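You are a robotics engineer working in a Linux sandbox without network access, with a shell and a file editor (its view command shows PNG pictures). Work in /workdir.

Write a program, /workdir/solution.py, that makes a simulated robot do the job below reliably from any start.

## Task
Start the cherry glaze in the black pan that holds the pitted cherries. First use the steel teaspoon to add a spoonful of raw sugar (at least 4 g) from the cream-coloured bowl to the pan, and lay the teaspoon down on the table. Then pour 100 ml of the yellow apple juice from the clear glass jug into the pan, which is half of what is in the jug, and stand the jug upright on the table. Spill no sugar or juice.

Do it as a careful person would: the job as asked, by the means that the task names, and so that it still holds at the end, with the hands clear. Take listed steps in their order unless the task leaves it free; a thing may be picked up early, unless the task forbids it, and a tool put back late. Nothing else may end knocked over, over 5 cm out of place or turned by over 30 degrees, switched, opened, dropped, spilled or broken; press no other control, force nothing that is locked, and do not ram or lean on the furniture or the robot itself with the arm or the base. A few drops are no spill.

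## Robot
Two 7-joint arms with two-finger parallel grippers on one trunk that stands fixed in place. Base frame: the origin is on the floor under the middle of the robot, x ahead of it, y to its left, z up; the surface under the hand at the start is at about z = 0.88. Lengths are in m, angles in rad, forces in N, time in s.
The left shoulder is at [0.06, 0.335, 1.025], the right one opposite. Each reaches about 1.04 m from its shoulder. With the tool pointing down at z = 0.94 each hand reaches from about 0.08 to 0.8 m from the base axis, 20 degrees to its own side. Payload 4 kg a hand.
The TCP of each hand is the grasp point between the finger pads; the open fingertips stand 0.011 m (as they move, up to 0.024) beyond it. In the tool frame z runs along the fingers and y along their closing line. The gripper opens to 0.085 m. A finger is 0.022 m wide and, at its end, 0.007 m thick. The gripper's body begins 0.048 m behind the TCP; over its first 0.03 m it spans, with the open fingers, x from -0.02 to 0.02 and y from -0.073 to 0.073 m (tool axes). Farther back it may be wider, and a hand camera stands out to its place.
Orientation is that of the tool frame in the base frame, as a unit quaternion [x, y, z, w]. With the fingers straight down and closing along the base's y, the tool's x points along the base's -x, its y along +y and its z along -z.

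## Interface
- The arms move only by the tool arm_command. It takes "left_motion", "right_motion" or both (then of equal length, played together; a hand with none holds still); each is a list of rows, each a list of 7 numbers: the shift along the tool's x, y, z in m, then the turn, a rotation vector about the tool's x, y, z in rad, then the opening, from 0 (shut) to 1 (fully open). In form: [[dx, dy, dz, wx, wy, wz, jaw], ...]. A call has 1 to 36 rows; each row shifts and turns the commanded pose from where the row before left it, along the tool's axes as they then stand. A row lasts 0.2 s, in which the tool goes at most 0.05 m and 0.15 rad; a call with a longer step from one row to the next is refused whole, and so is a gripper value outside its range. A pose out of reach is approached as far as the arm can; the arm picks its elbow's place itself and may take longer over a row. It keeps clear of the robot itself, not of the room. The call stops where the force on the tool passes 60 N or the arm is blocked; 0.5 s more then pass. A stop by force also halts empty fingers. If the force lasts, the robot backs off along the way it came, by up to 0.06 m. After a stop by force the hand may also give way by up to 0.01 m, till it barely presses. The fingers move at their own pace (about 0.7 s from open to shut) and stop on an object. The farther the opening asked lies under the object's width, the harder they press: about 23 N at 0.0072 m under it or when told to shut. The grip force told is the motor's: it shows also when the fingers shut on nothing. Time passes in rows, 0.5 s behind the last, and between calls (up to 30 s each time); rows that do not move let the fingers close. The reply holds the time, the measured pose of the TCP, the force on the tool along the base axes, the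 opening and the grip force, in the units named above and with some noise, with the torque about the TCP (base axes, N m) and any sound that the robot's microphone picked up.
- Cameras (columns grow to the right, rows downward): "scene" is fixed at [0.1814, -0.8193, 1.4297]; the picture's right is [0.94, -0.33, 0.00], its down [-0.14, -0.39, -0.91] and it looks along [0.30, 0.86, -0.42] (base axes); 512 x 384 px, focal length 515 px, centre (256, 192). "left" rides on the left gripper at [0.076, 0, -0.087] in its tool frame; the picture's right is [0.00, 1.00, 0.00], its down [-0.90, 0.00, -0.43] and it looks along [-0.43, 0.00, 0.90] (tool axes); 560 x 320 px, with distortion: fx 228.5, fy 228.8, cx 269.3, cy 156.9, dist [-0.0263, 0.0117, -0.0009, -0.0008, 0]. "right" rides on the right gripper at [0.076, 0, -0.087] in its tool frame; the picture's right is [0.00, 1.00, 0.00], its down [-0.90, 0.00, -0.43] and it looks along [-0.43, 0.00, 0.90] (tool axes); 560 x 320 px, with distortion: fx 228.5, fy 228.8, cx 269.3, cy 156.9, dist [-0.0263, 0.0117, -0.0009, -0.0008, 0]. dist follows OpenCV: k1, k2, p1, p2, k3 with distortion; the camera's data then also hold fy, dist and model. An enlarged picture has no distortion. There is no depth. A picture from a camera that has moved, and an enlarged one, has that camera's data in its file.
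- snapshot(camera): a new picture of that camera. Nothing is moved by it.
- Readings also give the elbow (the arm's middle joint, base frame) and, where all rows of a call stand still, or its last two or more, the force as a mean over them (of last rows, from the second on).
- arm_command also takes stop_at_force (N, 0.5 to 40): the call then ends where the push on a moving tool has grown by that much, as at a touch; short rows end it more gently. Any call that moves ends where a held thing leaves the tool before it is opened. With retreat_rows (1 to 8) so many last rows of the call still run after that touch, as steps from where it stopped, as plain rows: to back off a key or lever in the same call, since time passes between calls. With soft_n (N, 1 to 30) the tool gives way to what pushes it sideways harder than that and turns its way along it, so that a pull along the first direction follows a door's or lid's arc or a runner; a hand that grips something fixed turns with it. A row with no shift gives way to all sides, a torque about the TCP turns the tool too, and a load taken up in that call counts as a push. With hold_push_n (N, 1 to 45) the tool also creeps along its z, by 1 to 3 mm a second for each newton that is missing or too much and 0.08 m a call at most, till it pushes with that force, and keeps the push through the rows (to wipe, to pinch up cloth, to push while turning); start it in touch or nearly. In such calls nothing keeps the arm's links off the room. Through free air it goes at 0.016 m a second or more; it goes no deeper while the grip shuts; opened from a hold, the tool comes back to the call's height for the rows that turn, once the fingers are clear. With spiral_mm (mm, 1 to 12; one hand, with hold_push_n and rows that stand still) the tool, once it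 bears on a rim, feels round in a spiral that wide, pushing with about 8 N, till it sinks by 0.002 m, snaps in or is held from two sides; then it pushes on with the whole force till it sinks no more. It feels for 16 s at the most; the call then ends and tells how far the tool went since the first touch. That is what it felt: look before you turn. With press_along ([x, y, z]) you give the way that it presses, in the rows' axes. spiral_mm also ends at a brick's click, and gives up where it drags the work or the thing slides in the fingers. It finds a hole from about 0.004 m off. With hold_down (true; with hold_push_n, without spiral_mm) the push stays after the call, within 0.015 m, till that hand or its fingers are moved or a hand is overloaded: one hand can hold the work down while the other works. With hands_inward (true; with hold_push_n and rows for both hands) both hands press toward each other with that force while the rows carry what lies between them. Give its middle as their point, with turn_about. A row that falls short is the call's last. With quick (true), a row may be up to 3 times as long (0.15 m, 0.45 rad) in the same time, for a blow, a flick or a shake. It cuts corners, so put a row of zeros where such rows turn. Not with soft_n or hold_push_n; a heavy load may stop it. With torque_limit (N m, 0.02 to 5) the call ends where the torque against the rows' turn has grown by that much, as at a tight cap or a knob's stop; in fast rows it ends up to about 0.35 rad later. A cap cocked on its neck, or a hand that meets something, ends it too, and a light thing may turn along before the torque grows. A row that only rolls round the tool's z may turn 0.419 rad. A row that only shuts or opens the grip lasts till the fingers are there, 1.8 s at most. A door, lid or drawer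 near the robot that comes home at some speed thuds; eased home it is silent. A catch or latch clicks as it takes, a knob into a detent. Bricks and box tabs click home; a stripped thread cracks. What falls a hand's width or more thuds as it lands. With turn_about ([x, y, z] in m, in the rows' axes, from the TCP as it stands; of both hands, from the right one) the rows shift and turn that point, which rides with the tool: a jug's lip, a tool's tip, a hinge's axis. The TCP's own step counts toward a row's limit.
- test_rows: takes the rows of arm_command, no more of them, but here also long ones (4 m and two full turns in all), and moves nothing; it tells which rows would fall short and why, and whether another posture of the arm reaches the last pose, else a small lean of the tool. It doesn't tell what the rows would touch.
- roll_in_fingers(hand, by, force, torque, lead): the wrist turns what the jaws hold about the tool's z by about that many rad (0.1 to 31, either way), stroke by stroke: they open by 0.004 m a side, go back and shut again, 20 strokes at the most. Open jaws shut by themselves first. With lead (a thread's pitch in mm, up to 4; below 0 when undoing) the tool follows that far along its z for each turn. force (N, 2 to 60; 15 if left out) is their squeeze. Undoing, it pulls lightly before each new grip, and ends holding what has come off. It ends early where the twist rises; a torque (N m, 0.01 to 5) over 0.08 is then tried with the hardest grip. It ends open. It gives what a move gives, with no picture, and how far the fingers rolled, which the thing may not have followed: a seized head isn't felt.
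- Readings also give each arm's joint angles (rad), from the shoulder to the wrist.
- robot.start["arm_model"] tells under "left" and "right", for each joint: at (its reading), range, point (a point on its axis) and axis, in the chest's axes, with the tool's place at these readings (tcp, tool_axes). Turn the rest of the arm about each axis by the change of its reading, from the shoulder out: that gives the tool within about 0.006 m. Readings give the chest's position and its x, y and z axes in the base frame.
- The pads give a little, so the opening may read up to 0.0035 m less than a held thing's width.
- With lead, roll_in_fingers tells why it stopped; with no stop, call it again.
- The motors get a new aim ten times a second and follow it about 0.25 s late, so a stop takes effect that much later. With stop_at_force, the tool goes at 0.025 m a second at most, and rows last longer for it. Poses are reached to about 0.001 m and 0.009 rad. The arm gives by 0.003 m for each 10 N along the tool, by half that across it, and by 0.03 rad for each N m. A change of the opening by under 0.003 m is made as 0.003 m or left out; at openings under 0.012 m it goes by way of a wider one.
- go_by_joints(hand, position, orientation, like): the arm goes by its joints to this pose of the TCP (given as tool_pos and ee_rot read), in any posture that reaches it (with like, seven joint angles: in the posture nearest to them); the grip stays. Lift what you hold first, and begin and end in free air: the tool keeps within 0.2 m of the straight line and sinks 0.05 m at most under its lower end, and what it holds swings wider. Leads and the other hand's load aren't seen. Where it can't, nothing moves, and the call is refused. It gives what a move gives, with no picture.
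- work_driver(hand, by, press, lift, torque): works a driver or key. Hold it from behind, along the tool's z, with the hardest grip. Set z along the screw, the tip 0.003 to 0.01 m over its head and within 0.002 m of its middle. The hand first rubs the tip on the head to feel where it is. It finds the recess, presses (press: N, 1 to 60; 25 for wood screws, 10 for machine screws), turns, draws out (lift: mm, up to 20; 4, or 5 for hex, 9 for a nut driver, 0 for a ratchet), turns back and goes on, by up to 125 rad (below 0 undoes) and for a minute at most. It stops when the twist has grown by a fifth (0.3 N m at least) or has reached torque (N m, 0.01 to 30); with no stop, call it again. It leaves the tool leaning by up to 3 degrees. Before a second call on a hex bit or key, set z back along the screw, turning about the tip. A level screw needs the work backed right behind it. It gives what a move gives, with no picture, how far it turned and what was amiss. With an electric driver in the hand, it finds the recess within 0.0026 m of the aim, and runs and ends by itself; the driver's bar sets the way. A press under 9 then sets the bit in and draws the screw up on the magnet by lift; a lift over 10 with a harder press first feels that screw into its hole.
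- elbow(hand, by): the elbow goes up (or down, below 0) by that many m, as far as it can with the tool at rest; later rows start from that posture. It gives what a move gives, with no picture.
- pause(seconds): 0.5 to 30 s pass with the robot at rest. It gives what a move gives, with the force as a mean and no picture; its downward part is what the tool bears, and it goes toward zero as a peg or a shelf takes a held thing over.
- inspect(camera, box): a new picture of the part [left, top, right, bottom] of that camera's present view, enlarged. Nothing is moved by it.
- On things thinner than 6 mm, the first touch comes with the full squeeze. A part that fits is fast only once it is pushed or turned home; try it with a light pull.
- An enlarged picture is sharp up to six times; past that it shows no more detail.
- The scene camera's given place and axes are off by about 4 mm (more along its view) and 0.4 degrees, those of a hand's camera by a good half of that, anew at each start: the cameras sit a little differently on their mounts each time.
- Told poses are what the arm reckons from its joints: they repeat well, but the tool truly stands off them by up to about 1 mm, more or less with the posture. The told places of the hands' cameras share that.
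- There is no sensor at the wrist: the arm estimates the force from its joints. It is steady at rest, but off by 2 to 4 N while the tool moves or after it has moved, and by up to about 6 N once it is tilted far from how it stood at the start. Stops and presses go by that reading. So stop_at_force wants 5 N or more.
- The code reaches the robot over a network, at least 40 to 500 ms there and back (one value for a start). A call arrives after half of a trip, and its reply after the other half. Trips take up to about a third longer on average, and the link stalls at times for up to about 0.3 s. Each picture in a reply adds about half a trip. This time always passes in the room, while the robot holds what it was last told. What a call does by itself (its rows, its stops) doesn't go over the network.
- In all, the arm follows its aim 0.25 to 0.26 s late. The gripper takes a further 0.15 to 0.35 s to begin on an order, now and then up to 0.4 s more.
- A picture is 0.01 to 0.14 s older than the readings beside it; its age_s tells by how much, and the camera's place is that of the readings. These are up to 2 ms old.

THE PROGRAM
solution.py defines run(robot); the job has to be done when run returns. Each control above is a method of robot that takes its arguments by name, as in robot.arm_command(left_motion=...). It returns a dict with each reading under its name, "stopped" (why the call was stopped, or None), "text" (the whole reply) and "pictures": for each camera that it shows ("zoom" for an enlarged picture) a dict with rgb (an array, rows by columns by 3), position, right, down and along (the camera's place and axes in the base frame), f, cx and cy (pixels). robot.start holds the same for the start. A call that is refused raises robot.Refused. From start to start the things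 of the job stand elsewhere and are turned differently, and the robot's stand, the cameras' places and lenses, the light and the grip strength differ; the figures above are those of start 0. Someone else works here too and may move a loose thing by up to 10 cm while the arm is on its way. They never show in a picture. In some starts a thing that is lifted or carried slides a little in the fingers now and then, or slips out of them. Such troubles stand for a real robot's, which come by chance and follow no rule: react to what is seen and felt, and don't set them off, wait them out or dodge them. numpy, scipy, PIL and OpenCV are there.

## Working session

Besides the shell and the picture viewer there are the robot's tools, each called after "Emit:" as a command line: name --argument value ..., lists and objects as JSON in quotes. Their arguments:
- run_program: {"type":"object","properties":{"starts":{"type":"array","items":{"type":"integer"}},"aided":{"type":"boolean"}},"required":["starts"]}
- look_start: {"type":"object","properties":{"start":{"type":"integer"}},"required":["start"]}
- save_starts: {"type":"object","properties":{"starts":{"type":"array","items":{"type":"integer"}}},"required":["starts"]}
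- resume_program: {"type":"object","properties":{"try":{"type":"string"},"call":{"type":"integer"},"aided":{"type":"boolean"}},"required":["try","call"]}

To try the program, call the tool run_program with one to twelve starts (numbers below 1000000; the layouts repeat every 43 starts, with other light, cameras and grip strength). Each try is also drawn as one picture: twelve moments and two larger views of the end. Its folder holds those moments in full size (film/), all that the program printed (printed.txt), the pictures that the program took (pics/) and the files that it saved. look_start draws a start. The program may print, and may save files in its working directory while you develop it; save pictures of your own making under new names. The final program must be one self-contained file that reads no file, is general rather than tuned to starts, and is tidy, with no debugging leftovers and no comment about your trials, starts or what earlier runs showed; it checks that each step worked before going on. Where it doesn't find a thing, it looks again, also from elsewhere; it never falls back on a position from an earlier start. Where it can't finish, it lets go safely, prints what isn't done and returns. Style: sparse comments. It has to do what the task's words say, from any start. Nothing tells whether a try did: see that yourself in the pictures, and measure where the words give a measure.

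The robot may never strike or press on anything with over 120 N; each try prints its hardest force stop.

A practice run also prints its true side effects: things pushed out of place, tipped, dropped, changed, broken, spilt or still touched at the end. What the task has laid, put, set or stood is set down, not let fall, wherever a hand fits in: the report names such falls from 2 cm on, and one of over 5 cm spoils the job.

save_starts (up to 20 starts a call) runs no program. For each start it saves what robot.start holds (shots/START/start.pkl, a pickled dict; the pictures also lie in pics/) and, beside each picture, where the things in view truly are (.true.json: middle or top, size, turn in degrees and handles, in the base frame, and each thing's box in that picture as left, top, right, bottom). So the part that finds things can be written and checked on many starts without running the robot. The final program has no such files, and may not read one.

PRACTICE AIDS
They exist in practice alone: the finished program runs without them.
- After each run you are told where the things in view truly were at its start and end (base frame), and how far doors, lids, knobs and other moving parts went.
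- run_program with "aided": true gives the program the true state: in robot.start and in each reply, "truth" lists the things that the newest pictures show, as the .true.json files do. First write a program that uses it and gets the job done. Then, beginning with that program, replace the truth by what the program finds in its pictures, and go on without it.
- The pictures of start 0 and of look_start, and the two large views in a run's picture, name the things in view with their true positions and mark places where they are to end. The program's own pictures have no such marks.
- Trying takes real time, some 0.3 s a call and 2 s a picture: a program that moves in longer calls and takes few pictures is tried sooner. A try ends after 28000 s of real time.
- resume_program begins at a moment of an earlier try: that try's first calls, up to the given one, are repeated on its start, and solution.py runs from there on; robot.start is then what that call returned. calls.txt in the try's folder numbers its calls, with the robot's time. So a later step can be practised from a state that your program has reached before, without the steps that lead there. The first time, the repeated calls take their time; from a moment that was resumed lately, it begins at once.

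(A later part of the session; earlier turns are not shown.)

View /workdir/runs/034_start119/film.png

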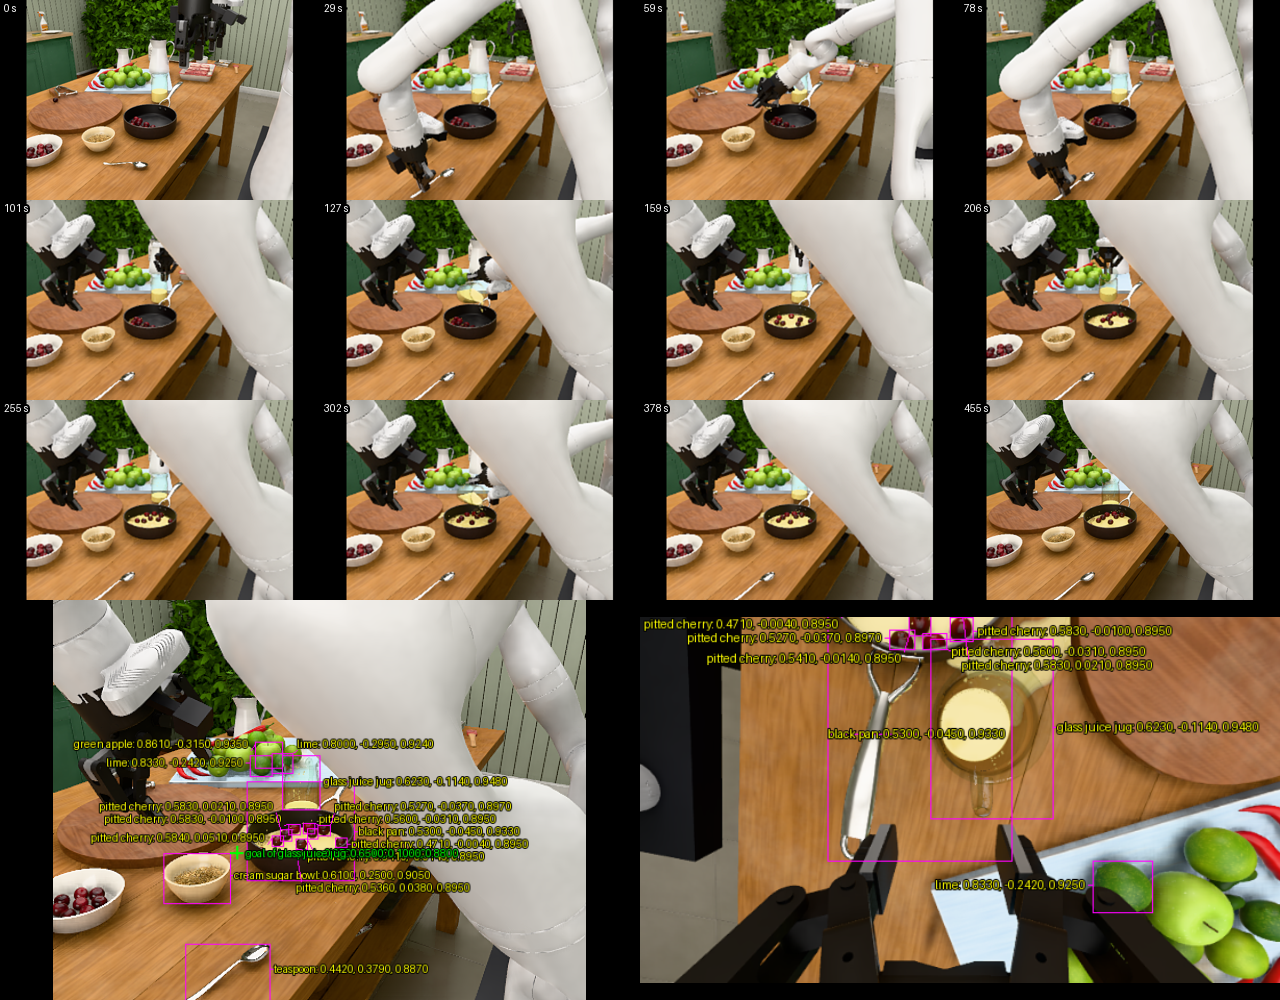

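```bash
cd /workdir && cat runs/034_start119/printed.txt; cut -c1-200 runs/034_start119/calls.txt | sed -n 55,330p; ls runs/034_start119 runs/034_start119/film
```

```text
Trouble: the jug has slid in the fingers
Trouble: the jug has slid in the fingers
Trouble: the jug has slid in the fingers
Done, with 123 ml of juice poured
55 91.6 s arm_command
56 91.7 s snapshot
57 91.8 s inspect
58 92.6 s arm_command
59 95.7 s arm_command
60 95.8 s snapshot
61 95.9 s snapshot
62 97.7 s arm_command
63 99.2 s arm_command
64 101.2 s arm_command
65 101.2 s snapshot
66 102.6 s arm_command
67 103.3 s arm_command
68 104.4 s pause
69 104.4 s snapshot
70 107.0 s arm_command
71 108.0 s pause
72 108.1 s snapshot
73 108.3 s snapshot
74 112.1 s arm_command
75 113.8 s arm_command
76 114.6 s arm_command
77 115.7 s pause
78 115.7 s snapshot
79 118.0 s arm_command
80 119.1 s pause
81 119.1 s snapshot
82 120.3 s arm_command
83 121.3 s pause
84 121.4 s snapshot
85 124.0 s arm_command
86 124.7 s arm_command
87 127.1 s arm_command
88 129.0 s arm_command
89 131.6 s pause
90 134.1 s pause
91 136.7 s arm_command
92 138.0 s arm_command
93 138.9 s arm_command
94 140.7 s arm_command
95 141.7 s pause
96 141.8 s snapshot
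97 143.8 s arm_command
98 145.6 s arm_command
99 147.5 s arm_command
100 148.9 s arm_command
101 150.6 s arm_command
102 150.7 s snapshot
103 152.3 s arm_command
104 153.0 s arm_command
105 154.8 s arm_command
106 154.8 s snapshot
107 157.1 s arm_command
108 157.8 s arm_command
109 157.9 s snapshot
110 158.0 s inspect
111 158.8 s arm_command
112 162.0 s arm_command
113 162.0 s snapshot
114 162.1 s snapshot
115 163.9 s arm_command
116 165.3 s arm_command
117 167.0 s arm_command
118 167.1 s snapshot
119 168.5 s arm_command
120 169.5 s pause
121 169.6 s snapshot
122 172.4 s arm_command
123 172.4 s snapshot
124 174.2 s arm_command
125 174.9 s arm_command
126 176.7 s arm_command
127 176.8 s snapshot
128 181.0 s arm_command
129 181.9 s arm_command
130 182.0 s snapshot
131 182.1 s inspect
132 183.5 s arm_command
133 186.6 s arm_command
134 186.6 s snapshot
135 186.8 s snapshot
136 190.1 s arm_command
137 191.7 s arm_command
138 193.4 s arm_command
139 193.4 s snapshot
140 194.9 s arm_command
141 196.0 s pause
142 196.0 s snapshot
143 198.9 s arm_command
144 199.9 s pause
145 200.0 s snapshot
146 200.4 s snapshot
147 205.6 s arm_command
148 206.6 s arm_command
149 207.6 s pause
150 207.7 s snapshot
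151 210.2 s arm_command
152 211.3 s pause
153 211.3 s snapshot
154 212.8 s arm_command
155 213.9 s pause
156 213.9 s snapshot
157 217.0 s arm_command
158 218.1 s arm_command
159 220.3 s arm_command
160 222.8 s pause
161 225.4 s pause
162 227.7 s arm_command
163 228.9 s arm_command
164 229.8 s arm_command
165 232.1 s arm_command
166 233.1 s pause
167 233.2 s snapshot
168 235.7 s arm_command
169 237.5 s arm_command
170 240.1 s arm_command
171 241.9 s arm_command
172 241.9 s snapshot
173 244.3 s arm_command
174 245.1 s arm_command
175 246.8 s arm_command
176 246.9 s snapshot
177 252.4 s arm_command
178 253.1 s arm_command
179 253.2 s snapshot
180 253.3 s inspect
181 254.7 s arm_command
182 257.9 s arm_command
183 257.9 s snapshot
184 258.1 s snapshot
185 261.9 s arm_command
186 263.5 s arm_command
187 265.2 s arm_command
188 265.3 s snapshot
189 266.9 s arm_command
190 267.8 s arm_command
191 268.8 s pause
192 268.9 s snapshot
193 271.6 s arm_command
194 272.6 s pause
195 272.7 s snapshot
196 273.1 s snapshot
197 285.5 s arm_command
198 286.6 s arm_command
199 287.7 s pause
200 287.8 s snapshot
201 291.2 s arm_command
202 291.9 s arm_command
203 293.0 s pause
204 293.0 s snapshot
205 294.5 s arm_command
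206 295.5 s pause
207 295.6 s snapshot
208 298.4 s arm_command
209 299.9 s arm_command
210 301.5 s arm_command
211 304.1 s pause
212 306.6 s pause
213 309.0 s arm_command
214 310.3 s arm_command
215 311.1 s arm_command
216 313.0 s arm_command
217 314.0 s pause
218 314.1 s snapshot
219 316.6 s arm_command
220 318.4 s arm_command
221 321.1 s arm_command
222 322.9 s arm_command
223 322.9 s snapshot
224 324.6 s arm_command
225 325.3 s arm_command
226 327.1 s arm_command
227 327.1 s snapshot
228 330.5 s arm_command
229 330.5 s snapshot
230 330.7 s inspect
231 331.6 s arm_command
232 334.8 s arm_command
233 334.9 s snapshot
234 335.1 s snapshot
235 340.6 s arm_command
236 341.9 s arm_command
237 343.6 s arm_command
238 343.6 s snapshot
239 345.9 s arm_command
240 346.9 s pause
241 346.9 s snapshot
242 349.9 s arm_command
243 350.0 s snapshot
244 351.7 s arm_command
245 352.5 s arm_command
246 354.0 s arm_command
247 354.1 s snapshot
248 358.7 s arm_command
249 358.8 s snapshot
250 359.0 s inspect
251 360.1 s arm_command
252 360.1 s snapshot
253 360.3 s inspect
254 361.2 s arm_command
255 364.4 s arm_command
256 364.4 s snapshot
257 364.6 s snapshot
258 371.1 s arm_command
259 372.6 s arm_command
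260 374.4 s arm_command
261 374.4 s snapshot
262 375.9 s arm_command
263 376.7 s arm_command
264 377.7 s pause
265 377.8 s snapshot
266 380.6 s arm_command
267 381.4 s arm_command
268 382.4 s pause
269 382.5 s snapshot
270 385.4 s arm_command
271 385.4 s snapshot
272 387.1 s arm_command
273 387.9 s arm_command
274 390.0 s arm_command
275 390.1 s snapshot
276 393.1 s arm_command
277 393.1 s snapshot
278 393.3 s inspect
279 394.4 s arm_command
280 395.2 s arm_command
281 395.2 s snapshot
282 395.4 s inspect
283 396.3 s arm_command
284 399.4 s arm_command
285 399.5 s snapshot
286 399.6 s snapshot
287 402.7 s arm_command
288 404.2 s arm_command
289 405.8 s arm_command
290 405.8 s snapshot
291 407.3 s arm_command
292 408.3 s pause
293 408.4 s snapshot
294 409.8 s arm_command
295 410.8 s pause
296 410.9 s snapshot
297 411.2 s snapshot
298 417.4 s arm_command
299 418.3 s arm_command
300 419.4 s pause
301 419.4 s snapshot
302 422.0 s arm_command
303 423.0 s pause
304 423.1 s snapshot
305 424.4 s arm_command
306 425.5 s pause
307 425.6 s snapshot
308 428.3 s arm_command
309 429.9 s arm_command
310 431.8 s arm_command
311 434.4 s pause
312 436.9 s pause
313 439.4 s arm_command
314 440.8 s arm_command
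315 441.7 s arm_command
316 443.3 s arm_command
317 444.4 s pause
318 444.4 s snapshot
319 447.0 s arm_command
320 447.9 s arm_command
321 450.2 s arm_command
322 451.5 s arm_command
323 453.3 s arm_command
324 453.3 s snapshot
325 455.0 s arm_command
runs/034_start119:
calls.txt
film
film.png
pics
printed.txt
solution.py

runs/034_start119/film:
00_0s.png
01_29s.png
02_59s.png
03_78s.png
04_101s.png
05_127s.png
06_159s.png
07_206s.png
08_255s.png
09_302s.png
10_378s.png
11_455s.png
```

```bash
cd /workdir && sed -n 140,900p solution.py | sed -n 1,400p
```

```text
    return params, np.sum(good & close) / max(seen.all(1).sum(), 0.5 * len(points))


def silhouette(view, rings, places, count):
    """Outline of a round body of (radius, height) rings at (n, 2) places, in the plane of its first ring."""
    normals = heading(np.linspace(0, 2 * np.pi, count, endpoint=False))
    best = None
    for radius, height in rings:
        points = np.c_[places, np.full(len(places), TABLE + height)][:, None] + radius * normals
        points = view.eye + (points - view.eye) * (view.eye[2] - TABLE - rings[0][1]) / (view.eye[2] - TABLE - height)
        best = points if best is None else np.where(((points - best) * normals).sum(-1, keepdims=True) > 0, points, best)
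    return best, normals


def grid_of(near, pitch):
    low, high = ([0.25, -0.60], [0.90, 0.65]) if near is None else (near[:2] - 0.13, near[:2] + 0.13)
    return np.stack(np.meshgrid(*(np.arange(a, b, pitch) for a, b in zip(low, high)), indexing="ij"), -1)


def find_round(view, image, rings, near, contents=None):
    """Foot of the round body that the image marks, or None. contents: (image, radius, height) of what it holds."""
    radius = rings[0][0]
    margin = min(0.006, 0.12 * radius)
    places = grid_of(near, 0.005).reshape(-1, 2)
    feet = np.c_[places, np.full(len(places), TABLE + rings[0][1])]
    size = np.array(view.clear.shape[::-1])
    places = places[((view.project(feet) > -0.25 * size) & (view.project(feet) < 1.25 * size)).all(1)]
    if not len(places):
        return None
    points, normals = silhouette(view, rings, places, 24)
    inner, seen = view.sample(image, points - margin * normals)
    outer, seen_too = view.sample(image, points + margin * normals)
    seen &= seen_too
    score = ((inner - outer) * seen).sum(1) / np.maximum(seen.sum(1), 14)
    if contents is not None:
        spots = np.c_[places, np.full(len(places), TABLE + contents[2])][:, None] + contents[1] * normals
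        score *= ramp(view.sample(contents[0], spots)[0].mean(1), 0.1, 0.3)

    def outline(q):
        points, normals = silhouette(view, rings, q[None, :2], 96)
        return points[0] + q[2] * normals, normals

    place, share = fit_outline(view, image, outline, [*places[score.argmax()], 0], (1.5 * margin, margin),
                               lambda q: [1000 * q[2]])
    return on_table(place) if score.max() > 0.5 and share > 0.45 else None


def find_pan(view, near=None):
    black = np.maximum(ramp(-view.light, 0.6, 1.6), ramp(view.blue, 0.3, 0.8) * ramp(-view.light, -0.4, 0.0))
    return find_round(view, black, [(PAN_R, PAN_H), (0.100, 0.008)], near)


def sugar(view):
    green, blue = cv2.blur(view.green, (3, 3)), cv2.blur(view.blue, (3, 3))
    return (green > 0.07) & (green < 0.24) & (blue > -0.1) & (blue < 0.48) & (view.light > -0.9)


def find_bowl(view, near=None):
    cream = ramp(view.green, 0.08, 0.22) * ramp(view.blue, 0.15, 0.5) * ramp(-view.blue, -1.05, -0.85) * ramp(view.light, -0.2, 0.2)
    return find_round(view, cream, [(BOWL_R, BOWL_H)], near, (sugar(view), 0.025, 0.025))


def juice_top(view):
    bright = ramp(view.light / min(view.white, 0.8), 0.25, 0.8)
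    return bright * ramp(view.green, 0.15, 0.3) * ramp(-view.green, -0.62, -0.5) * ramp(-view.blue, -1.05, -0.85)


def find_juice(view, near=None, ml=JUG_ML):
    return find_round(view, juice_top(view), [(JUG_INSIDE[0, 1], JUG_INSIDE[0, 0] + ml / ML_PER_M)], near)


def spoon_outline(middle, R):
    u = np.r_[np.arange(-0.068, 0.024, 0.004), np.arange(0.024, 0.0699, 0.002)]
    slope = (np.interp(u + 1e-3, *SPOON.T[:2]) - np.interp(u - 1e-3, *SPOON.T[:2])) / 2e-3
    points = np.c_[u, np.interp(u, *SPOON.T[:2]), np.interp(u, *SPOON.T[::2])]
    normals = np.c_[-slope, np.ones_like(u), 0 * u] / np.hypot(1, slope)[:, None]
    points = np.r_[points, points * [1, -1, 1], SPOON[[0, -1]] * [1, 0, 1]]
    normals = np.r_[normals, normals * [1, -1, 1], [[-1, 0, 0], [1, 0, 0]]]
    return middle + points @ R.T, normals @ R.T


def steel(view):
    return np.maximum(ramp(view.blue, 0.2, 0.65), ramp(view.green, 0.12, 0.32))


def find_spoon(view, near=None):
    """Middle and heading of the teaspoon on the table, or None."""
    pitch, image = 0.002, steel(view)
    grid = grid_of(near, pitch)
    grid = np.pad(grid, ((40, 40), (40, 40), (0, 0)), "reflect", reflect_type="odd")
    plan, seen = view.sample(image, np.dstack([grid, np.full(grid.shape[:2], TABLE + 0.008)]))
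    plan = np.where(seen, plan, 0.5).astype(np.float32)
    x, y = np.mgrid[-40:41, -40:41] * pitch
    best = (0.0,)
    for yaw in rad(np.arange(0, 360, 5)):
        u, v = x * np.cos(yaw) + y * np.sin(yaw), y * np.cos(yaw) - x * np.sin(yaw)
        gap = np.maximum(np.abs(v) - np.interp(u, *SPOON.T[:2]), np.abs(u) - 0.07)
        inner, outer = (gap < 0) * np.where(u < 0.024, 1.5, 1.0), (gap > 0.003) & (gap < 0.009)
        score = cv2.matchTemplate(plan, np.float32(inner / inner.sum() - outer / outer.sum()), cv2.TM_CCORR)
        i, j = np.unravel_index(score.argmax(), score.shape)
        best = max(best, (score[i, j], *grid[i + 40, j + 40], yaw))
    if best[0] < 0.64:
        return None
    pose, share = fit_outline(view, image, lambda q: spoon_outline(on_table(q), rz(q[2])), best[1:], (0.005, 0.003))
    return (on_table(pose), pose[2]) if share > 0.5 else None


def spoon_in_hand(view, middle, R):
    """Shift of the held spoon's head and its turn (roll, pitch, yaw) from where it should be, or None."""
    def pose(q):
        Q = R @ Rotation.from_rotvec(q[3:]).as_matrix()
        return middle + R @ (SPOON_GRIP + q[:3]) - Q @ SPOON_GRIP, Q

    q, share = fit_outline(view, steel(view), lambda q: spoon_outline(*pose(q)), np.zeros(6), (0.005, 0.002, 0.0015),
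                           lambda q: q / [0.004, 0.003, 0.002, 0.3, 0.1, 0.05])
    now, Q = pose(q)
    return (now - middle + (Q - R) @ SPOON_HEAD, q[3:]) if share > 0.5 else None


def spoon_load(view, middle, R):
    """Share of the spoon's head that sugar covers."""
    u, v = np.mgrid[0.028:0.068:0.0005, -0.014:0.0141:0.0005]
    covered, seen = view.sample(sugar(view), middle + np.dstack([u, v, 0 * u + SPOON_HEAD[2]]) @ R.T)
    inside = seen & (np.abs(v) < np.interp(u, *SPOON.T[:2]) - 0.0015)
    return covered[inside].sum() / max(inside.sum(), 1)


def find_clear_spot(views, spoon, yaw):
    """A spot of bare table near the spoon with room to turn it."""
    grid = grid_of(None, 0.005)
    along = np.clip((grid - spoon[:2]) @ heading(yaw)[:2], -0.07, 0.07)
    bare = np.linalg.norm(grid - spoon[:2] - along[..., None] * heading(yaw)[:2], axis=-1) < 0.03
    for view in views:
        wood = (np.abs(cv2.blur(view.green, (3, 3))) < 0.09) & (np.abs(cv2.blur(view.blue, (3, 3))) < 0.4) & (view.light > -0.9)
        values, seen = view.sample(wood, np.dstack([grid, np.full(bare.shape, TABLE)]))
        bare |= seen & (values > 0.5)
    bare = np.pad(cv2.medianBlur(bare.astype(np.uint8), 5), 1)
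    room = 0.005 * cv2.distanceTransform(bare, cv2.DIST_L2, 5)[1:-1, 1:-1]
    merit = 5 * np.minimum(room, 0.1) - np.linalg.norm(grid - spoon[:2], axis=-1)
    merit[(grid[..., 0] < 0.36) | (grid[..., 0] > 0.62) | (grid[..., 1] < 0.1) | (grid[..., 1] > 0.5)] = -1
    return on_table(grid[np.unravel_index(merit.argmax(), merit.shape)])


def find_pan_handle(views, pan):
    """Heading of the pan's steel handle, or None."""
    yaws, r = rad(np.arange(0, 360, 2)), np.linspace(0.17, 0.26, 16)
    line = pan + r[:, None] * heading(yaws)[:, None] + np.linspace(0.085, 0.102, 16)[:, None] * UP
    score = np.zeros(len(yaws))
    for view in views:
        (left, _), (on, seen), (right, _) = (view.sample(ramp(view.blue, 0.3, 0.8), line + s * heading(yaws + np.pi / 2)[:, None])
                                             for s in (0.028, 0, -0.028))
        score += (on * seen).mean(1) - (np.maximum(left, right) * seen).mean(1)
    return yaws[score.argmax()] if score.max() > 0.4 else None


def camera_offset(view, p, R, gap):
    """How far a hand's camera sits from its told place along the closing line, from the grey sides of the fingertips."""
    z, out = np.mgrid[-0.014:0.0021:0.001, -0.006:0.014:0.00025]
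    stripe = np.r_[[-1] * 8, [0.8] * 20, [-1] * 8]
    places = []
    for side in (-1, 1):
        profile = view.sample(view.light, p + np.dstack([0 * z + 0.011, side * (gap / 2 + out), z]) @ R.T)[0].mean(0)
        places.append(out[0, np.correlate(profile, stripe).argmax()])
    return R[:, 1] * (places[0] - places[1]) / 2


def find_jug_handle(view, foot):
    """Heading of the spout, from the glass handle opposite: seen from above, a faint bar with two edges."""
    yaws, r, side = rad(np.arange(0, 360, 2)), np.linspace(0.048, 0.070, 23), np.linspace(-0.012, 0.012, 49)
    line = foot - r[:, None] * heading(yaws)[:, None] + np.interp(r, [0.048, 0.058, 0.07], [0.117, 0.119, 0.112])[:, None] * UP
    spots = line[:, :, None] + side[:, None] * heading(yaws + np.pi / 2)[:, None, None]
    edges = 0
    for image in (view.light, view.blue):
        values, seen = (a.reshape(spots.shape[:3]) for a in view.sample(image, spots.reshape(-1, len(side), 3)))
        step = (values[..., 3:] - values[..., :-3]) * (seen[..., 3:] & seen[..., :-3])
        edges = edges + np.minimum(np.abs(step), 0.15).mean(1)
    at = (side[3:] + side[:-3]) / 2
    left, right = (edges[:, np.abs(at - s) < 0.0016].max(1) for s in (-0.0055, 0.0055))
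    score = np.minimum(left, right) - edges[:, np.abs(at) > 0.009].mean(1)
    best = yaws[score.argmax()]
    rival = score[np.abs(wrap(yaws - best)) > rad(20)].max()
    return best if score.max() > max(0.06, 1.3 * rival) else None


def juice_level(view, foot, ml):
    """Foot of the standing jug and the height of its juice, from the size of the surface seen from above; or None."""
    normals = heading(np.linspace(0, 2 * np.pi, 120, endpoint=False))
    guess = on_table(foot, JUG_INSIDE[0, 0] + ml / ML_PER_M)
    top, share = fit_outline(view, juice_top(view), lambda q: (q + JUG_INSIDE[0, 1] * normals, normals), guess,
                             (0.014, 0.006, 0.003))
    return (on_table(top), top[2] - TABLE) if share > 0.7 else None


def juice_plane(tilt, ml):
    """Height of the juice's surface over the middle of the foot of a tilted jug."""
    z = np.linspace(JUG_INSIDE[0, 0], JUG_H, 131)
    r = np.interp(z, *JUG_INSIDE.T)
    heights = np.linspace(-0.04, 0.12, 81)
    x = np.clip((z * np.cos(tilt) - heights[:, None]) / max(np.sin(tilt), 0.05), -r, r)
    wet = r * r * np.arccos(x / r) - x * np.sqrt(r * r - x * x)
    return np.interp(ml, 1e6 * (wet[:, 1:] + wet[:, :-1]).sum(1) * (z[1] - z[0]) / 2, heights)


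def juice_outline(foot, R, ml):
    """Edge of the juice's surface below the jug's neck."""
    up, (floor, radius), neck = R[2], JUG_INSIDE[0], 0.112
    tilt = np.arccos(min(up[2], 1.0))
    height, sin, cos = juice_plane(tilt, ml), max(np.sin(tilt), 0.01), np.cos(tilt)
    back = max((height * sin - radius) / cos, (floor - height * cos) / sin)
    front = min((height * sin + radius) / cos, (neck - height * cos) / sin)
    ahead = np.cross([0, 1, 0], up)
    middle = height * up + ahead * (back + front) / 2
    turn = np.linspace(0, 2 * np.pi, 90, endpoint=False)[:, None]
    rays = np.cos(turn) * ahead * (front - back) / 2 + np.sin(turn) * np.cross(up, ahead) * radius
    reach = np.linspace(0, 1.6, 49)
    x, y, z = np.moveaxis(middle + reach[:, None] * rays[:, None], -1, 0)
    out = np.max([np.hypot(x, y) - np.interp(z, *JUG_INSIDE.T), floor - z, z - neck], 0)
    k, i = np.arange(len(rays)), np.maximum((out > 0).argmax(1), 1)
    reach = reach[i] - reach[1] * out[k, i] / (out[k, i] - out[k, i - 1])
    points = foot + (middle + reach[:, None] * rays) @ R.T
    normals = np.cross(np.roll(points, -1, 0) - np.roll(points, 1, 0), UP)
    return points, normals / np.linalg.norm(normals, axis=1, keepdims=True)


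def jug_in_hand(view, foot, R, ml, doubt=0.001):
    """Pose of the held jug from the edge of the juice, which serves as a spirit level when it is tilted; or None."""
    def pose(q):
        Q = R @ ry(q[3])
        return foot + R @ (JUG_MIDDLE + q[:3]) - Q @ JUG_MIDDLE, Q

    tilt = np.degrees(np.arccos(min(R[2, 2], 1.0)))
    free = np.interp(tilt, [10, 30, 45], [0.002, 0.03, 0.15])
    q, share = fit_outline(view, juice_top(view), lambda q: juice_outline(*pose(q), ml + 1000 * q[4]), np.zeros(5),
                           (0.014, 0.006, 0.003), lambda q: q / [0.03, 0.03, 0.03, free, doubt / 1000])
    q[3] += rad(np.interp(tilt, [30, 48], [0, 0.65]))  # the jug's shoulder hides a little of the far edge
    return pose(q) if share > 0.6 else None


def tilt_leaving(ml):
    """Tilt at which the jug keeps so much juice behind its neck."""
    tilts = rad(np.arange(50.0, 90.0))
    z, r = JUG_INSIDE[3]
    depth = [juice_plane(t, ml) - (z * np.cos(t) - r * np.sin(t)) for t in tilts]
    return np.interp(NECK_DEPTH, depth, tilts)


# ---------------------------------------------------------------- arms

# A hold is the tool's pose in the frame of what it holds, with x ahead and z up.
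FLIP = np.diag([1.0, -1.0, -1.0])
LEANING = ry(rad(-10)) @ FLIP
BARE_HOLD = (np.zeros(3), FLIP)
SPOON_HOLD = (np.array([SPOON_GRIP[0], 0, 0.002]) - 0.0235 * LEANING[:, 2], LEANING)
JUG_HOLD = (JUG_GRIP - 0.024 * LEANING[:, 2], LEANING)

LOOKOUTS = {
    "left": [(on_table(xy, 0.29), rz(np.pi)) for xy in [(0.40, 0.28), (0.50, 0.36), (0.44, 0.12), (0.36, 0.44), (0.33, 0.30)]],
    "right": [(on_table(xy, 0.28), rz(rad(120)) @ ry(rad(-5))) for xy in [(0.48, -0.34), (0.58, -0.30), (0.50, -0.48), (0.42, -0.22)]]}
LEAST_YAW = {"left": rad(147), "right": rad(-147)}  # each wrist turns once round from there


class Retry(Exception):
    """A step has not worked."""


class Arm:
    """Poses are those of the thing that the hand holds or reaches for."""

    def __init__(self, robot, side, rows_per_call):
        self.robot, self.side, self.rows_per_call = robot, side, rows_per_call
        self.wood = wood_colour(robot.start["pictures"][side]["rgb"])
        self.hold, self.jaw = BARE_HOLD, 1.0
        self.read(robot.start)
        self.home = self.joints

    def read(self, reply):
        self.p = np.array(reply[self.side + "_tool_pos"])
        self.R = Rotation.from_quat(reply[self.side + "_ee_rot"]).as_matrix()
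        self.gap, self.joints = reply[self.side + "_opening"], list(reply[self.side + "_joint angles"])

    def pose(self):
        R = self.R @ self.hold[1].T
        return self.p - R @ self.hold[0], R

    def holds_at(self, origin, R):
        self.hold = (R.T @ (self.p - origin), R.T @ self.R)

    def laden(self):
        return self.jaw == 0 and self.gap > 0.0015

    def wait(self, seconds):
        self.read(self.robot.pause(seconds=seconds))

    def send(self, rows, **options):
        try:
            reply = self.robot.arm_command(**{self.side + "_motion": [[*map(float, row), self.jaw] for row in rows]}, **options)
        except self.robot.Refused as refusal:
            self.wait(0.5)
            raise Retry(f"a move was refused: {refusal}")
        self.read(reply)
        return reply["stopped"]

    def grip(self, jaw):
        self.jaw = jaw
        if self.send(np.zeros((3, 6))):
            self.send(np.zeros((3, 6)))

    def move(self, way, step=0.03, turn=0.13, touch=None):
        """Passes through the poses by at most step and turn a row. With touch, tells whether that force ended it."""
        origin, R = self.pose()
        poses = []
        for target, Q in way:
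            spin = Rotation.from_matrix(R.T @ Q).as_rotvec()
            count = int(max(np.linalg.norm(target - origin) / step, np.linalg.norm(spin) / turn)) + 1
            poses += [(origin + share * (target - origin), R @ Rotation.from_rotvec(share * spin).as_matrix())
                      for share in np.arange(1, count + 1) / count]
            origin, R = target, Q
        for first in range(0, len(poses), self.rows_per_call):
            rows, p, T = [], self.p, self.R
            for origin, R in poses[first:first + self.rows_per_call]:
                q, Q = origin + R @ self.hold[0], R @ self.hold[1]
                rows.append([*T.T @ (q - p), *Rotation.from_matrix(T.T @ Q).as_rotvec()])
                p, T = q, Q
            stopped = self.send(rows, **({"stop_at_force": touch} if touch else {}))
            if stopped and not touch:
                raise Retry(stopped)
            if stopped:
                return True
        return False

    def miss(self, origin, R):
        now, Q = self.pose()
        return max(np.linalg.norm(now - origin), 0.07 * Rotation.from_matrix(Q.T @ R).magnitude())

    def go(self, origin, R, **pace):
        """Goes to a pose, turning the way round that the wrist allows, and makes sure that it got there."""
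        start, Q = self.pose()
        yaws = [(np.arctan2(-M[0, 1], M[1, 1]) - LEAST_YAW[self.side]) % (2 * np.pi) for M in (Q, R)]
        count = int(abs(yaws[1] - yaws[0]) / rad(60)) + 1
        self.move([(origin + share * (start - origin), rz(share * (yaws[0] - yaws[1])) @ R)
                   for share in np.arange(count)[::-1] / count], **pace)
        if self.miss(origin, R) > 0.0015:
            self.move([(origin, R)], **pace)
        if self.miss(origin, R) > 0.014:
            raise Retry(f"the {self.side} hand falls short")

    def rise_to(self, height):
        origin, R = self.pose()
        if origin[2] < TABLE + height - 0.005:
            self.move([(on_table(origin, height), R)], step=0.02)

    def unwind(self):
        """A wide turn near the shoulder can wind that up. This brings the arm back to its first posture."""
        if abs(self.joints[0]) < 2.0:
            return
        self.rise_to(0.24)
        try:
            self.read(self.robot.go_by_joints(hand=self.side, position=self.p.tolist(), like=self.home[:6] + self.joints[6:],
                                              orientation=Rotation.from_matrix(self.R).as_quat().tolist()))
        except self.robot.Refused as refusal:
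            print(f"The {self.side} arm keeps its posture: {refusal}")

    def touch_down(self, depth, step):
        origin, R = self.pose()
        return self.move([(on_table(origin, -depth), R)], step=step, touch=6)

    def look(self):
        picture = self.robot.snapshot(camera=self.side)["pictures"][self.side]
        return View(picture, self.wood, (self.p, self.R, self.gap))

    def look_closer(self, view, point, radius):
        corners = view.project([point + side * radius * (view.axes[0] + view.axes[1]) for side in (-1, 1)])
        box = corners.clip(0, view.clear.shape[::-1]).astype(int).ravel().tolist()
        picture = self.robot.inspect(camera=self.side, box=box)["pictures"]["zoom"]
        return View(picture, self.wood, (self.p, self.R, self.gap))

    def search(self, **finders):
        """Looks from one lookout after the other till all things are found. Returns them and the views."""
        self.hold, self.jaw = BARE_HOLD, 1.0
        found, views = dict.fromkeys(finders), []
        for lookout in LOOKOUTS[self.side]:
            self.unwind()
            self.go(*lookout)
            views.append(self.look())
            found = {name: finders[name](views[-1]) if thing is None else thing for name, thing in found.items()}
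            missing = [name for name, thing in found.items() if thing is None]
            if not missing:
                return *found.values(), views
        raise Retry(f"cannot find the {' or the '.join(missing)}")


# ---------------------------------------------------------------- sugar

SCOOP_YAW = -105
# The spoon's tip in the bowl: past the middle, height, pitch in degrees.
SCOOP = [(-0.018, 0.013, 55), (0.006, 0.010, 38), (0.026, 0.014, 26), (0.034, 0.028, 14), (0.034, 0.055, 0), (0.034, 0.085, 0)]
# The edge of the spoon's head from the pan's foot, then yaw, pitch and roll: out over the side, the rest over the tip.
# Banked along the far wall, the sugar keeps the juice from washing the cherries against it.
SPRINKLE = [((0.055, 0, 0.075), -95, 3, 8), ((0.078, -0.010, 0.068), -90, 7, 15), ((0.090, -0.012, 0.065), -90, 10, 22),
            ((0.090, -0.003, 0.063), -90, 18, 35), ((0.090, 0.007, 0.063), -90, 28, 48), ((0.089, 0.009, 0.063), -92, 44, 62)]
```

```bash
cd /workdir && sed -n 540,900p solution.py
```

```text
TIP_OUT = [((0, -0.01, 0.075), -115, 20, 0), ((0, 0, 0.058), -130, 45, 0), ((0, 0, 0.058), -150, 72, 0)]
FULL_SPOON, EMPTY_SPOON = 0.45, 0.15


def spoon_pose(point, place, yaw, pitch=0, roll=0):
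    R = rz(rad(yaw)) @ ry(rad(pitch)) @ rx(rad(roll))
    return place - R @ point, R


def tip_over(vessel, past, height, pitch=0):
    return spoon_pose(SPOON_TIP, vessel + past * heading(rad(SCOOP_YAW)) + height * UP, SCOOP_YAW, pitch)


def lies_flat(seen):
    return seen is not None and rad(-10) < seen[1][0] < rad(6) and abs(seen[1][1]) < rad(7)


class Sugar:
    name = "add a spoonful of sugar to the pan"
    tool = "lay the teaspoon on the table"

    def __init__(self, left, right):
        self.arm, self.other = left, right
        self.done, self.put_away, self.spot = False, True, None

    def work(self):
        self.other.go(*LOOKOUTS["right"][0])
        spoon, bowl, pan, views = self.arm.search(teaspoon=find_spoon, bowl=find_bowl, pan=find_pan)
        spoon = self.reach(*spoon)
        self.spot = find_clear_spot(views, *spoon)
        self.pick_up()
        for _ in range(4):
            bowl = self.hover(find_bowl, bowl, 0.036)
            self.arm.move([tip_over(bowl, -0.015, 0.08, 35)])
            self.arm.go(*tip_over(bowl, -0.022, 0.048, 55), step=0.02)
            self.arm.move([tip_over(bowl, *point) for point in SCOOP], step=0.004, turn=0.05)
            if self.load() < FULL_SPOON:
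                continue
            pan = self.hover(find_pan, pan, 0.03)
            full = self.load() >= FULL_SPOON
            self.empty_into(pan)
            if full:
                self.done = True
                return
        raise Retry("the teaspoon does not fill")

    def reach(self, middle, yaw):
        """Comes down over the spoon, and starts afresh from higher up whenever it lies elsewhere."""
        arm, low, presses = self.arm, False, 0
        arm.hold = SPOON_HOLD
        for _ in range(12):
            arm.jaw = 0.5 if low else 1.0
            arm.go(*self.grasp(middle, yaw, 0.03 if low else 0.10))
            view = arm.look()
            if low:
                view.eye += camera_offset(view, arm.p, arm.R, arm.gap)
            seen = find_spoon(view, middle)
            if seen is None and not low:
                break
            stays = seen is not None and np.linalg.norm(seen[0] - middle) < 0.012 and abs(wrap(seen[1] - yaw)) < rad(8)
            middle, yaw = seen or (middle, yaw)
            if not (stays and low):
                arm.rise_to(0.10)
                low = stays
            elif presses < 2 and not lies_flat(spoon_in_hand(view, middle, rz(yaw))):
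                self.flatten(middle, yaw)
                presses += 1
            else:
                arm.jaw = 0.3
                arm.go(*self.grasp(middle, yaw, 0.005))
                return middle, yaw
        raise Retry("the teaspoon is not where it was")

    def flatten(self, middle, yaw):
        """A spoon that lies canted would roll over in the grip: a light touch on the handle sets it flat."""
        self.arm.grip(0)
        self.arm.go(*self.grasp(middle, yaw, 0.012))
        self.arm.wait(0.5)
        self.arm.touch_down(-0.001, step=0.0008)
        self.arm.rise_to(0.03)

    @staticmethod
    def grasp(middle, yaw, height):
        """Pose for the grip on the handle, a little off the ends of the wrist's turn."""
        turned = LEAST_YAW["left"] + np.clip((yaw - LEAST_YAW["left"]) % (2 * np.pi), rad(4), rad(356))
        return middle + (rz(yaw) - rz(turned)) @ SPOON_GRIP + height * UP, rz(turned)

    def pick_up(self):
        arm = self.arm
        arm.wait(0.5)
        arm.touch_down(0.003, step=0.0006)
        middle, R = arm.pose()
        arm.move([(on_table(middle, np.clip(middle[2] - TABLE, -0.0015, 0.0015) + 0.0008), R)])
        self.put_away = False
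        arm.grip(0)
        if not 0.006 < arm.gap < 0.0105:
            arm.grip(0.3)
            raise Retry("the fingers missed the teaspoon's handle")
        middle, R = arm.pose()
        arm.holds_at(on_table(middle), R)
        lift = 0.012 if np.linalg.norm(self.spot - middle) < 0.13 else 0.075
        arm.move([(middle + lift * UP, R), (self.spot + lift * UP, R)], step=0.012)
        arm.go(self.spot + 0.012 * UP, rz(rad(SCOOP_YAW)))
        middle, R = arm.pose()
        seen = spoon_in_hand(arm.look(), middle, R)
        if arm.gap < 0.006 or not lies_flat(seen):
            raise Retry("the teaspoon has slipped in the fingers")
        arm.holds_at(middle + seen[0] * [1, 1, 0], R)
        arm.unwind()
        arm.rise_to(0.075)

    def hover(self, find, vessel, past):
        """Holds the spoon level over a vessel and finds that anew."""
        for height in (0.085, 0.085, 0.13, 0.13):
            self.arm.go(*tip_over(vessel, past, height), step=0.012)
            seen = find(self.arm.look(), vessel)
            if seen is not None and np.linalg.norm(seen - vessel) < 0.02:
                return seen
            vessel = vessel if seen is None else seen
        raise Retry("the bowl or the pan is not where it was")

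    def load(self):
        if self.arm.gap < 0.006:
            raise Retry("the teaspoon has slipped")
        return spoon_load(self.arm.look(), *self.arm.pose())

    def empty_into(self, pan):
        for way in (SPRINKLE, TIP_OUT):
            self.arm.move([spoon_pose(SPOON_EDGE, pan + place, *angles) for place, *angles in way], step=0.005, turn=0.04)
            self.arm.wait(0.5)
            middle, R = self.arm.pose()
            self.arm.move([(middle + 0.015 * UP, R), tip_over(pan, 0.03, 0.085)], turn=0.1)
            if spoon_load(self.arm.look(), *self.arm.pose()) < EMPTY_SPOON:
                return
        raise Retry("sugar stays on the teaspoon")

    def put_down(self):
        arm = self.arm
        if arm.laden():
            if np.linalg.norm((arm.pose()[0] - self.spot)[:2]) > 0.01:
                arm.rise_to(0.075)
                arm.go(self.spot + 0.075 * UP, rz(rad(SCOOP_YAW)), step=0.02)
            arm.go(self.spot + 0.012 * UP, rz(rad(SCOOP_YAW)), step=0.02)
            arm.wait(0.5)
            arm.touch_down(0.004, step=0.0008)
        if arm.jaw == 0:
            arm.grip(0.22)
        if arm.hold is not BARE_HOLD:
            arm.rise_to(0.10)
        if not self.put_away:
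            arm.search(teaspoon=find_spoon)
            self.put_away = True


# ---------------------------------------------------------------- juice

WATCH = (on_table((0.47, 0.40), 0.28), rx(rad(-30)) @ rz(np.pi))  # the left hand's view of the pan
# The jug on its way: its lip from the pan's middle, yaw and tilt in degrees, height of its lowest point.
APPROACH = [((0.075, -0.10), 105, 0, 0.015), ((0.03, -0.05), 125, 30, 0.052),
            ((-0.03, -0.025), 145, 46, 0.066), ((-0.045, -0.02), 150, 48, 0.066)]
STAND_OFF, PLAY = -0.065 * LEANING[:, 2], np.array([0.003, 0, 0])
SHORT_ML = 6.0


def jug_pose(pan, swing, lip, yaw, tilt, height):
    R = rz(swing + rad(yaw)) @ ry(rad(tilt))
    return on_table(pan + rz(swing) @ [*lip, 0] - R @ JUG_LIP, height + JUG_R * np.sin(rad(tilt))), R


def plan_approach(foot, R, pan, handle):
    """Poses that take the jug to the pan as low as the pan and its handle allow, and the swing that avoids the handle."""
    swing = 0.0 if handle is None else np.interp(np.degrees(wrap(handle)), [-87, -55, -54, -22], rad([0, 32, -32, 0]))
    path = np.linspace(foot, jug_pose(pan, swing, *APPROACH[0])[0], 20)[:, :2] - pan[:2]
    height = 0.015 if np.linalg.norm(path, axis=1).min() > PAN_R + JUG_R + 0.008 else PAN_H + 0.015
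    bar = None if handle is None else np.linspace(PAN_R, PAN_REACH, 20)[:, None] * heading(handle)[:2]
    if bar is None or np.linalg.norm(path[:, None] - bar, axis=-1).min() < JUG_R + 0.016:
        height = 0.125
    way = [jug_pose(pan, swing, lip, yaw, tilt, max(low, height) if tilt < 40 else low) for lip, yaw, tilt, low in APPROACH]
    return [(foot + height * UP, R)] + way, swing


class Juice:
    name = f"pour {POUR_ML:.0f} ml of juice into the pan"
    tool = "stand the jug on the table"

    def __init__(self, left, right):
        self.arm, self.other = right, left
        self.done, self.put_away = False, True
        self.full, self.full_depth, self.ml, self.pours, self.tipped = JUG_ML, None, JUG_ML, 0, False
        self.offset = None  # where the hand's camera sees the jug, from where it is
        self.way_back = []

    def work(self):
        arm = self.arm
        self.other.hold = BARE_HOLD
        self.other.unwind()
        self.other.go(*WATCH)
        foot, views = arm.search(jug=lambda view: find_juice(view, ml=self.ml))
        foot, R = self.reach(foot)
        if self.done:
            return
        pan = self.see_pan(views[-1])
        way, swing = plan_approach(foot, R, pan, find_pan_handle(views, pan))
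        self.take(foot, R)
        gripped = arm.hold
        for stage, pose in enumerate(way):
            self.way_back = way[:stage][::-1] if pose[0][2] > TABLE + 0.02 else []
            arm.go(*pose, step=0.012 if stage else 0.005, turn=0.06)
            view = self.follow_slide()
            before, now = (T.T @ (JUG_MIDDLE - p) for p, T in (gripped, arm.hold))
            if view is None or np.linalg.norm(now - before) > 0.011:
                raise Retry("the jug has slid in the fingers")
            if stage == 1 and np.linalg.norm(self.see_pan(view) - pan) > 0.015:
                raise Retry("the pan has moved")
        self.pour(lambda tilt: jug_pose(pan, swing, *APPROACH[-1][:2], tilt, APPROACH[-1][3]))

    def see_pan(self, view):
        for source in (self.other.look(), view):
            pan = find_pan(source)
            if pan is not None:
                return pan
        pan, _ = self.other.search(pan=find_pan)
        self.other.go(*WATCH)
        return pan

    def reach(self, foot):
        """Brings the open fingers down beside the jug's handle, once they hover right over it."""
        arm, yaw, facing = self.arm, np.pi / 2, False
        arm.hold, arm.jaw = JUG_HOLD, 0.6
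        for _ in range(8):
            arm.go(foot + rz(yaw) @ STAND_OFF, rz(yaw))
            view = arm.look()
            seen = find_juice(view, foot, self.ml)
            if seen is None:
                break
            moved, foot = np.linalg.norm(seen - foot) > 0.015, seen
            if moved:
                facing = False
                continue
            spout = find_jug_handle(arm.look_closer(view, foot + 0.1 * UP, 0.1), foot)
            if spout is None and not facing:
                yaw += rad(50)
                continue
            turn = 0.0 if spout is None else wrap(spout - yaw)
            yaw, facing = yaw + turn, True
            if abs(turn) > rad(6):
                continue
            R = rz(yaw)
            arm.move([(foot + R @ (STAND_OFF - PLAY), R)])
            if arm.move([(foot - R @ PLAY, R)], step=0.008, touch=12):
                raise Retry("the fingers met something above the jug's handle")
            seen = self.gauge(foot)
            if np.linalg.norm(seen - foot) > 0.007:
                break
            return seen, R
        raise Retry("the jug is not where it was")

    def take(self, foot, R):
        """Grips the handle with the fingertips against the jug's wall, which keeps it from swinging down."""
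        arm, self.put_away = self.arm, False
        arm.jaw = 0.24
        arm.go(foot - R @ PLAY, R)
        arm.move([(foot + R @ PLAY, R)], step=0.0015)
        arm.grip(0)
        foot, R = arm.pose()
        seen = juice_level(arm.look(), foot, self.ml)
        if not 0.009 < arm.gap < 0.015 or seen is None or np.linalg.norm(seen[0] - on_table(foot)) > 0.008:
            raise Retry("the fingers missed the jug's handle")
        arm.holds_at(on_table(foot), rz(np.arctan2(R[1, 0], R[0, 0])))
        self.offset[:2] = (R.T @ (seen[0] - foot))[:2]

    def gauge(self, foot):
        """Reads the level in the standing jug. Its fall over a pour tells how much went into the pan."""
        seen = juice_level(self.arm.look(), foot, self.ml)
        if seen is None:
            raise Retry("the juice's level cannot be seen")
        foot, depth = seen[0], seen[1] - JUG_INSIDE[0, 0]
        if self.offset is None and abs(depth * ML_PER_M - JUG_ML) > 30:
            self.full = self.ml = depth * ML_PER_M
        if self.tipped:
            self.ml = self.full - (self.full_depth - depth) * ML_PER_M_SEEN
        elif not self.pours:
            self.full_depth = depth
        self.offset, self.tipped = (depth - self.ml / ML_PER_M) * UP, False
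        self.done, self.put_away = self.full - self.ml > POUR_ML - SHORT_ML, True
        return foot

    def follow_slide(self):
        """Corrects the hold if the jug has slid in the fingers. Returns the view, or None if the jug isn't in it."""
        arm = self.arm
        arm.wait(0.5)
        view, (foot, R) = arm.look(), arm.pose()
        offset = R @ self.offset
        seen = jug_in_hand(view, foot + offset, R, self.ml, doubt=15 if self.tipped else 0.001)
        if seen is None or arm.gap < 0.008:
            return None
        slide = seen[0] - offset - foot + (seen[1] - R) @ JUG_MIDDLE
        if np.linalg.norm(slide) > 0.004 or Rotation.from_matrix(R.T @ seen[1]).magnitude() > rad(0.8):
            arm.holds_at(seen[0] - offset, seen[1])
        return view

    def pour(self, tilted):
        """Tilts the jug till the juice behind its neck is what has to stay, and lets the stream run out."""
        keep, ready = self.full - POUR_ML, APPROACH[-1][2]
        first, last = np.degrees([tilt_leaving(self.ml), tilt_leaving(keep)])
        last += max(0, self.pours - 1)  # short twice over: the jug gives in the fingers
        self.ml, self.tipped, self.pours = keep, True, self.pours + 1
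        self.arm.move([tilted(max(first - 2, ready))], turn=0.035)
        self.arm.move([tilted(last)], turn=0.015)
        for _ in range(2):
            self.arm.wait(2)
        self.arm.move([tilted(ready)], turn=0.045)

    def put_down(self):
        arm = self.arm
        while arm.laden() and self.way_back:
            if len(self.way_back) == 2:
                self.follow_slide()
            try:
                arm.move(self.way_back[:1], step=0.02, turn=0.1)
            except Retry:
                self.way_back = [(foot + 0.025 * UP, R) for foot, R in [arm.pose()] + self.way_back]
                raise
            self.way_back.pop(0)
        for _ in range(2):
            if arm.laden() and arm.pose()[0][2] > TABLE + 0.004:
                arm.touch_down(0.012, step=0.002)
        if arm.jaw == 0:
            arm.grip(0.6)
        if arm.hold is BARE_HOLD:
            return
        foot, R = arm.pose()
        try:
            if not self.put_away:
                self.gauge(foot)
        finally:
            arm.move([(foot + R @ STAND_OFF, R), (foot + R @ STAND_OFF + [-0.03, 0, 0.04], R)])
            arm.hold = BARE_HOLD


def attempt(robot, action):
    try:
        action()
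    except (Retry, robot.Refused) as trouble:
        print(f"Trouble: {trouble}")
        return False
    return True


def run(robot):
    left, right = Arm(robot, "left", 36), Arm(robot, "right", 9)
    sugar, juice = Sugar(left, right), Juice(left, right)
    for step in (sugar, juice):
        for _ in range(7):
            attempt(robot, step.work)
            if not any(attempt(robot, step.put_down) for _ in range(3)) or step.done:
                break
        if not step.done or step.arm.laden():
            break
    undone = [text for step in (sugar, juice) for text, done in ((step.name, step.done), (step.tool, step.put_away)) if not done]
    print(f"Not done: {'; '.join(undone)}" if undone else f"Done, with {juice.full - juice.ml:.0f} ml of juice poured")
```

```bash
cd /workdir && ls runs/034_start119/pics | grep png | tr '\n' ' '; cat v/t15.py; cat dev/lg.sh; cat dev/build.py; ls dev v
```

```text
000_left.png 000_right.png 000_scene.png 004_left.png 007_left.png 009_left.png 012_left.png 015_left.png 017_left.png 027_left.png 032_left.png 038_left.png 042_left.png 043_left.png 050_left.png 062_left.png 065_right.png 069_right.png 070_zoom.png 073_right.png 074_left.png 080_right.png 084_right.png 088_right.png 089_left.png 095_right.png 098_right.png 102_right.png 117_right.png 124_right.png 128_right.png 131_right.png 132_zoom.png 136_right.png 137_left.png 141_right.png 145_right.png 147_right.png 151_right.png 155_right.png 156_zoom.png 159_right.png 160_left.png 165_right.png 168_right.png 171_right.png 172_left.png 177_right.png 180_right.png 183_right.png 196_right.png 202_right.png 206_right.png 209_right.png 210_zoom.png 214_right.png 215_left.png 219_right.png 224_right.png 227_right.png 228_left.png 233_right.png 237_right.png 240_right.png 252_right.png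 258_right.png 262_right.png 264_right.png 265_zoom.png 268_right.png 269_left.png 274_right.png 277_right.png 279_right.png 283_right.png 286_right.png 287_zoom.png 289_right.png 290_zoom.png 293_right.png 294_left.png 298_right.png 303_right.png 307_right.png 309_right.png 313_right.png 315_right.png 316_zoom.png 319_right.png 320_zoom.png 324_right.png 325_left.png 329_right.png 332_right.png 335_right.png 336_left.png 340_right.png 344_right.png 347_right.png 359_right.png 365_right.png # replays the program's readings on the pictures of an unaided try
import sys,glob,json,re
exec(open('dev/tp.py').read())
def pic(f):
    c={k:(np.array(v) if isinstance(v,list) else v) for k,v in json.load(open(f[:-4]+'.json')).items()}; c['rgb']=cv2.imread(f)[:,:,::-1].copy(); return c
tiles=[]
for r in sys.argv[1:]:
    r='runs/'+r; L=[l.split() for l in open(r+'/calls.txt') if l[0].isdigit()]
    pours=[L[i][1] for i in range(len(L)-1) if L[i][3]==L[i+1][3]=='pause']
    wood=wood_colour(pic(r+'/pics/000_right.png')['rgb']); lev=[]
    for f in sorted(glob.glob(r+'/pics/*_right.png'))[1:]:
        c=pic(f)
        if abs(c['position'][2]-1.089)<0.012 and c['along'][2]<-0.95:
            v=View(c,wood); d=c['down']*[1,1,0]; g=c['position']+0.007*d/np.linalg.norm(d)
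            s=max((juice_level(v,g,ml) for ml in (200,150,100)),key=lambda s:s is not None)
            lev.append(None if s is None else round(s[1]*1000,1))
    print(r[5:],'pours at',pours,'levels',[float(x) if x else x for x in lev])
    ls=sorted(glob.glob(r+'/pics/*_left.png')); first=int(os.path.basename(sorted(glob.glob(r+'/pics/*_right.png'))[1])[:3])
    ls=[f for f in ls if int(os.path.basename(f)[:3])<first]
    low=[f for f in ls if pic(f)['position'][2]<1.12 and pic(f)['position'][1]<0.14]
    t=np.hstack([pic(f)['rgb'][0:150,170:400,::-1][:,:w] for f,w in zip(low[-2:],(140,230))]).copy()
    cv2.putText(t,r.split('start')[1],(2,14),0,0.55,(0,255,255),2); tiles.append(t)
while len(tiles)%3: tiles.append(tiles[0]*0)
cv2.imwrite('v/a.png',cv2.resize(np.vstack([np.hstack(tiles[i:i+3]) for i in range(0,len(tiles),3)]),None,fx=1.25,fy=1.25,interpolation=cv2.INTER_CUBIC))
#!/bin/bash
sed 's/array//g; s/np.float64//g; s/[(),]//g; s/  */ /g; s/\[\]$//; s/stopped in //; s/the force on the tool changed.*/touch/' runs/$1/log.txt
import sys,glob,re
src=''.join(open(f).read() for f in sorted(glob.glob('dev/p[0-4]_*.py')))
if sys.argv[1]=='final':
    src=''.join(l for l in src.splitlines(True) if 'DBG.append' not in l)
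else:
    src+='\nDRY=%s\nSKIP=%r\n'%(sys.argv[1],sys.argv[2] if len(sys.argv)>2 else '')+open('dev/w_dev.py').read()
    for f in sys.argv[3:]: src+=open(f).read()
open('solution.py','w').write(src); compile(src,'solution.py','exec'); print(len(src.splitlines()),'lines')
dev:
build.py
data.py
e1.py
e10.py
e11.py
e12.py
e13.py
e14.py
e2.py
e3.py
e4.py
e5.py
e6.py
e7.py
e8.py
e9.py
final_v1.py
kin.py
lg.sh
lib0.py
mk.py
mont.py
p0_head.py
p1_find.py
p2_jug.py
p3_arm.py
p4_job.py
reach2.py
rect.py
show.py
side.py
side2.py
spr.py
sub.py
summ.py
tile.py
top.py
tp.py
var1.txt
vol.py
w_dev.py
zz.sh

v:
a.png
b.png
c.png
fr.pkl
lev.png
list.txt
pour.png
t1.py
t10.py
t11.py
t12.py
t13.py
t14.py
t15.py
t2.py
t3.py
t4.py
t5.py
t6.py
t7.py
t8.py
t9.py
```

```bash
cd /workdir && python3 v/t15.py 034_start119 && cat > v/t16.py <<'E'
import sys,cv2,numpy as np
r='runs/'+sys.argv[1]+'/pics/'; cols=int(sys.argv[2]); T=[]
for n in sys.argv[3:]:
    im=cv2.imread(r+n+'.png'); im=cv2.resize(im,(560,320)); cv2.putText(im,n,(4,18),0,0.6,(0,255,255),2); T.append(im)
while len(T)%cols: T.append(T[0]*0)
cv2.imwrite('v/b.png',np.vstack([np.hstack(T[i:i+cols]) for i in range(0,len(T),cols)]))
E
python3 v/t16.py 034_start119 3 073_right 080_right 084_right 088_right 089_left 095_right 098_right 102_right 117_right 124_right 128_right 137_left
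```

```text
034_start119 pours at ['131.6', '222.8', '304.1', '434.4'] levels [44.4, 44.6, 29.1, 28.7, 28.8, 29.9, 43.2, 21.6, 21.9, 22.2, 21.9, 21.7, 22.2, 21.9, 21.4, 19.8, 19.9, 14.0]
```

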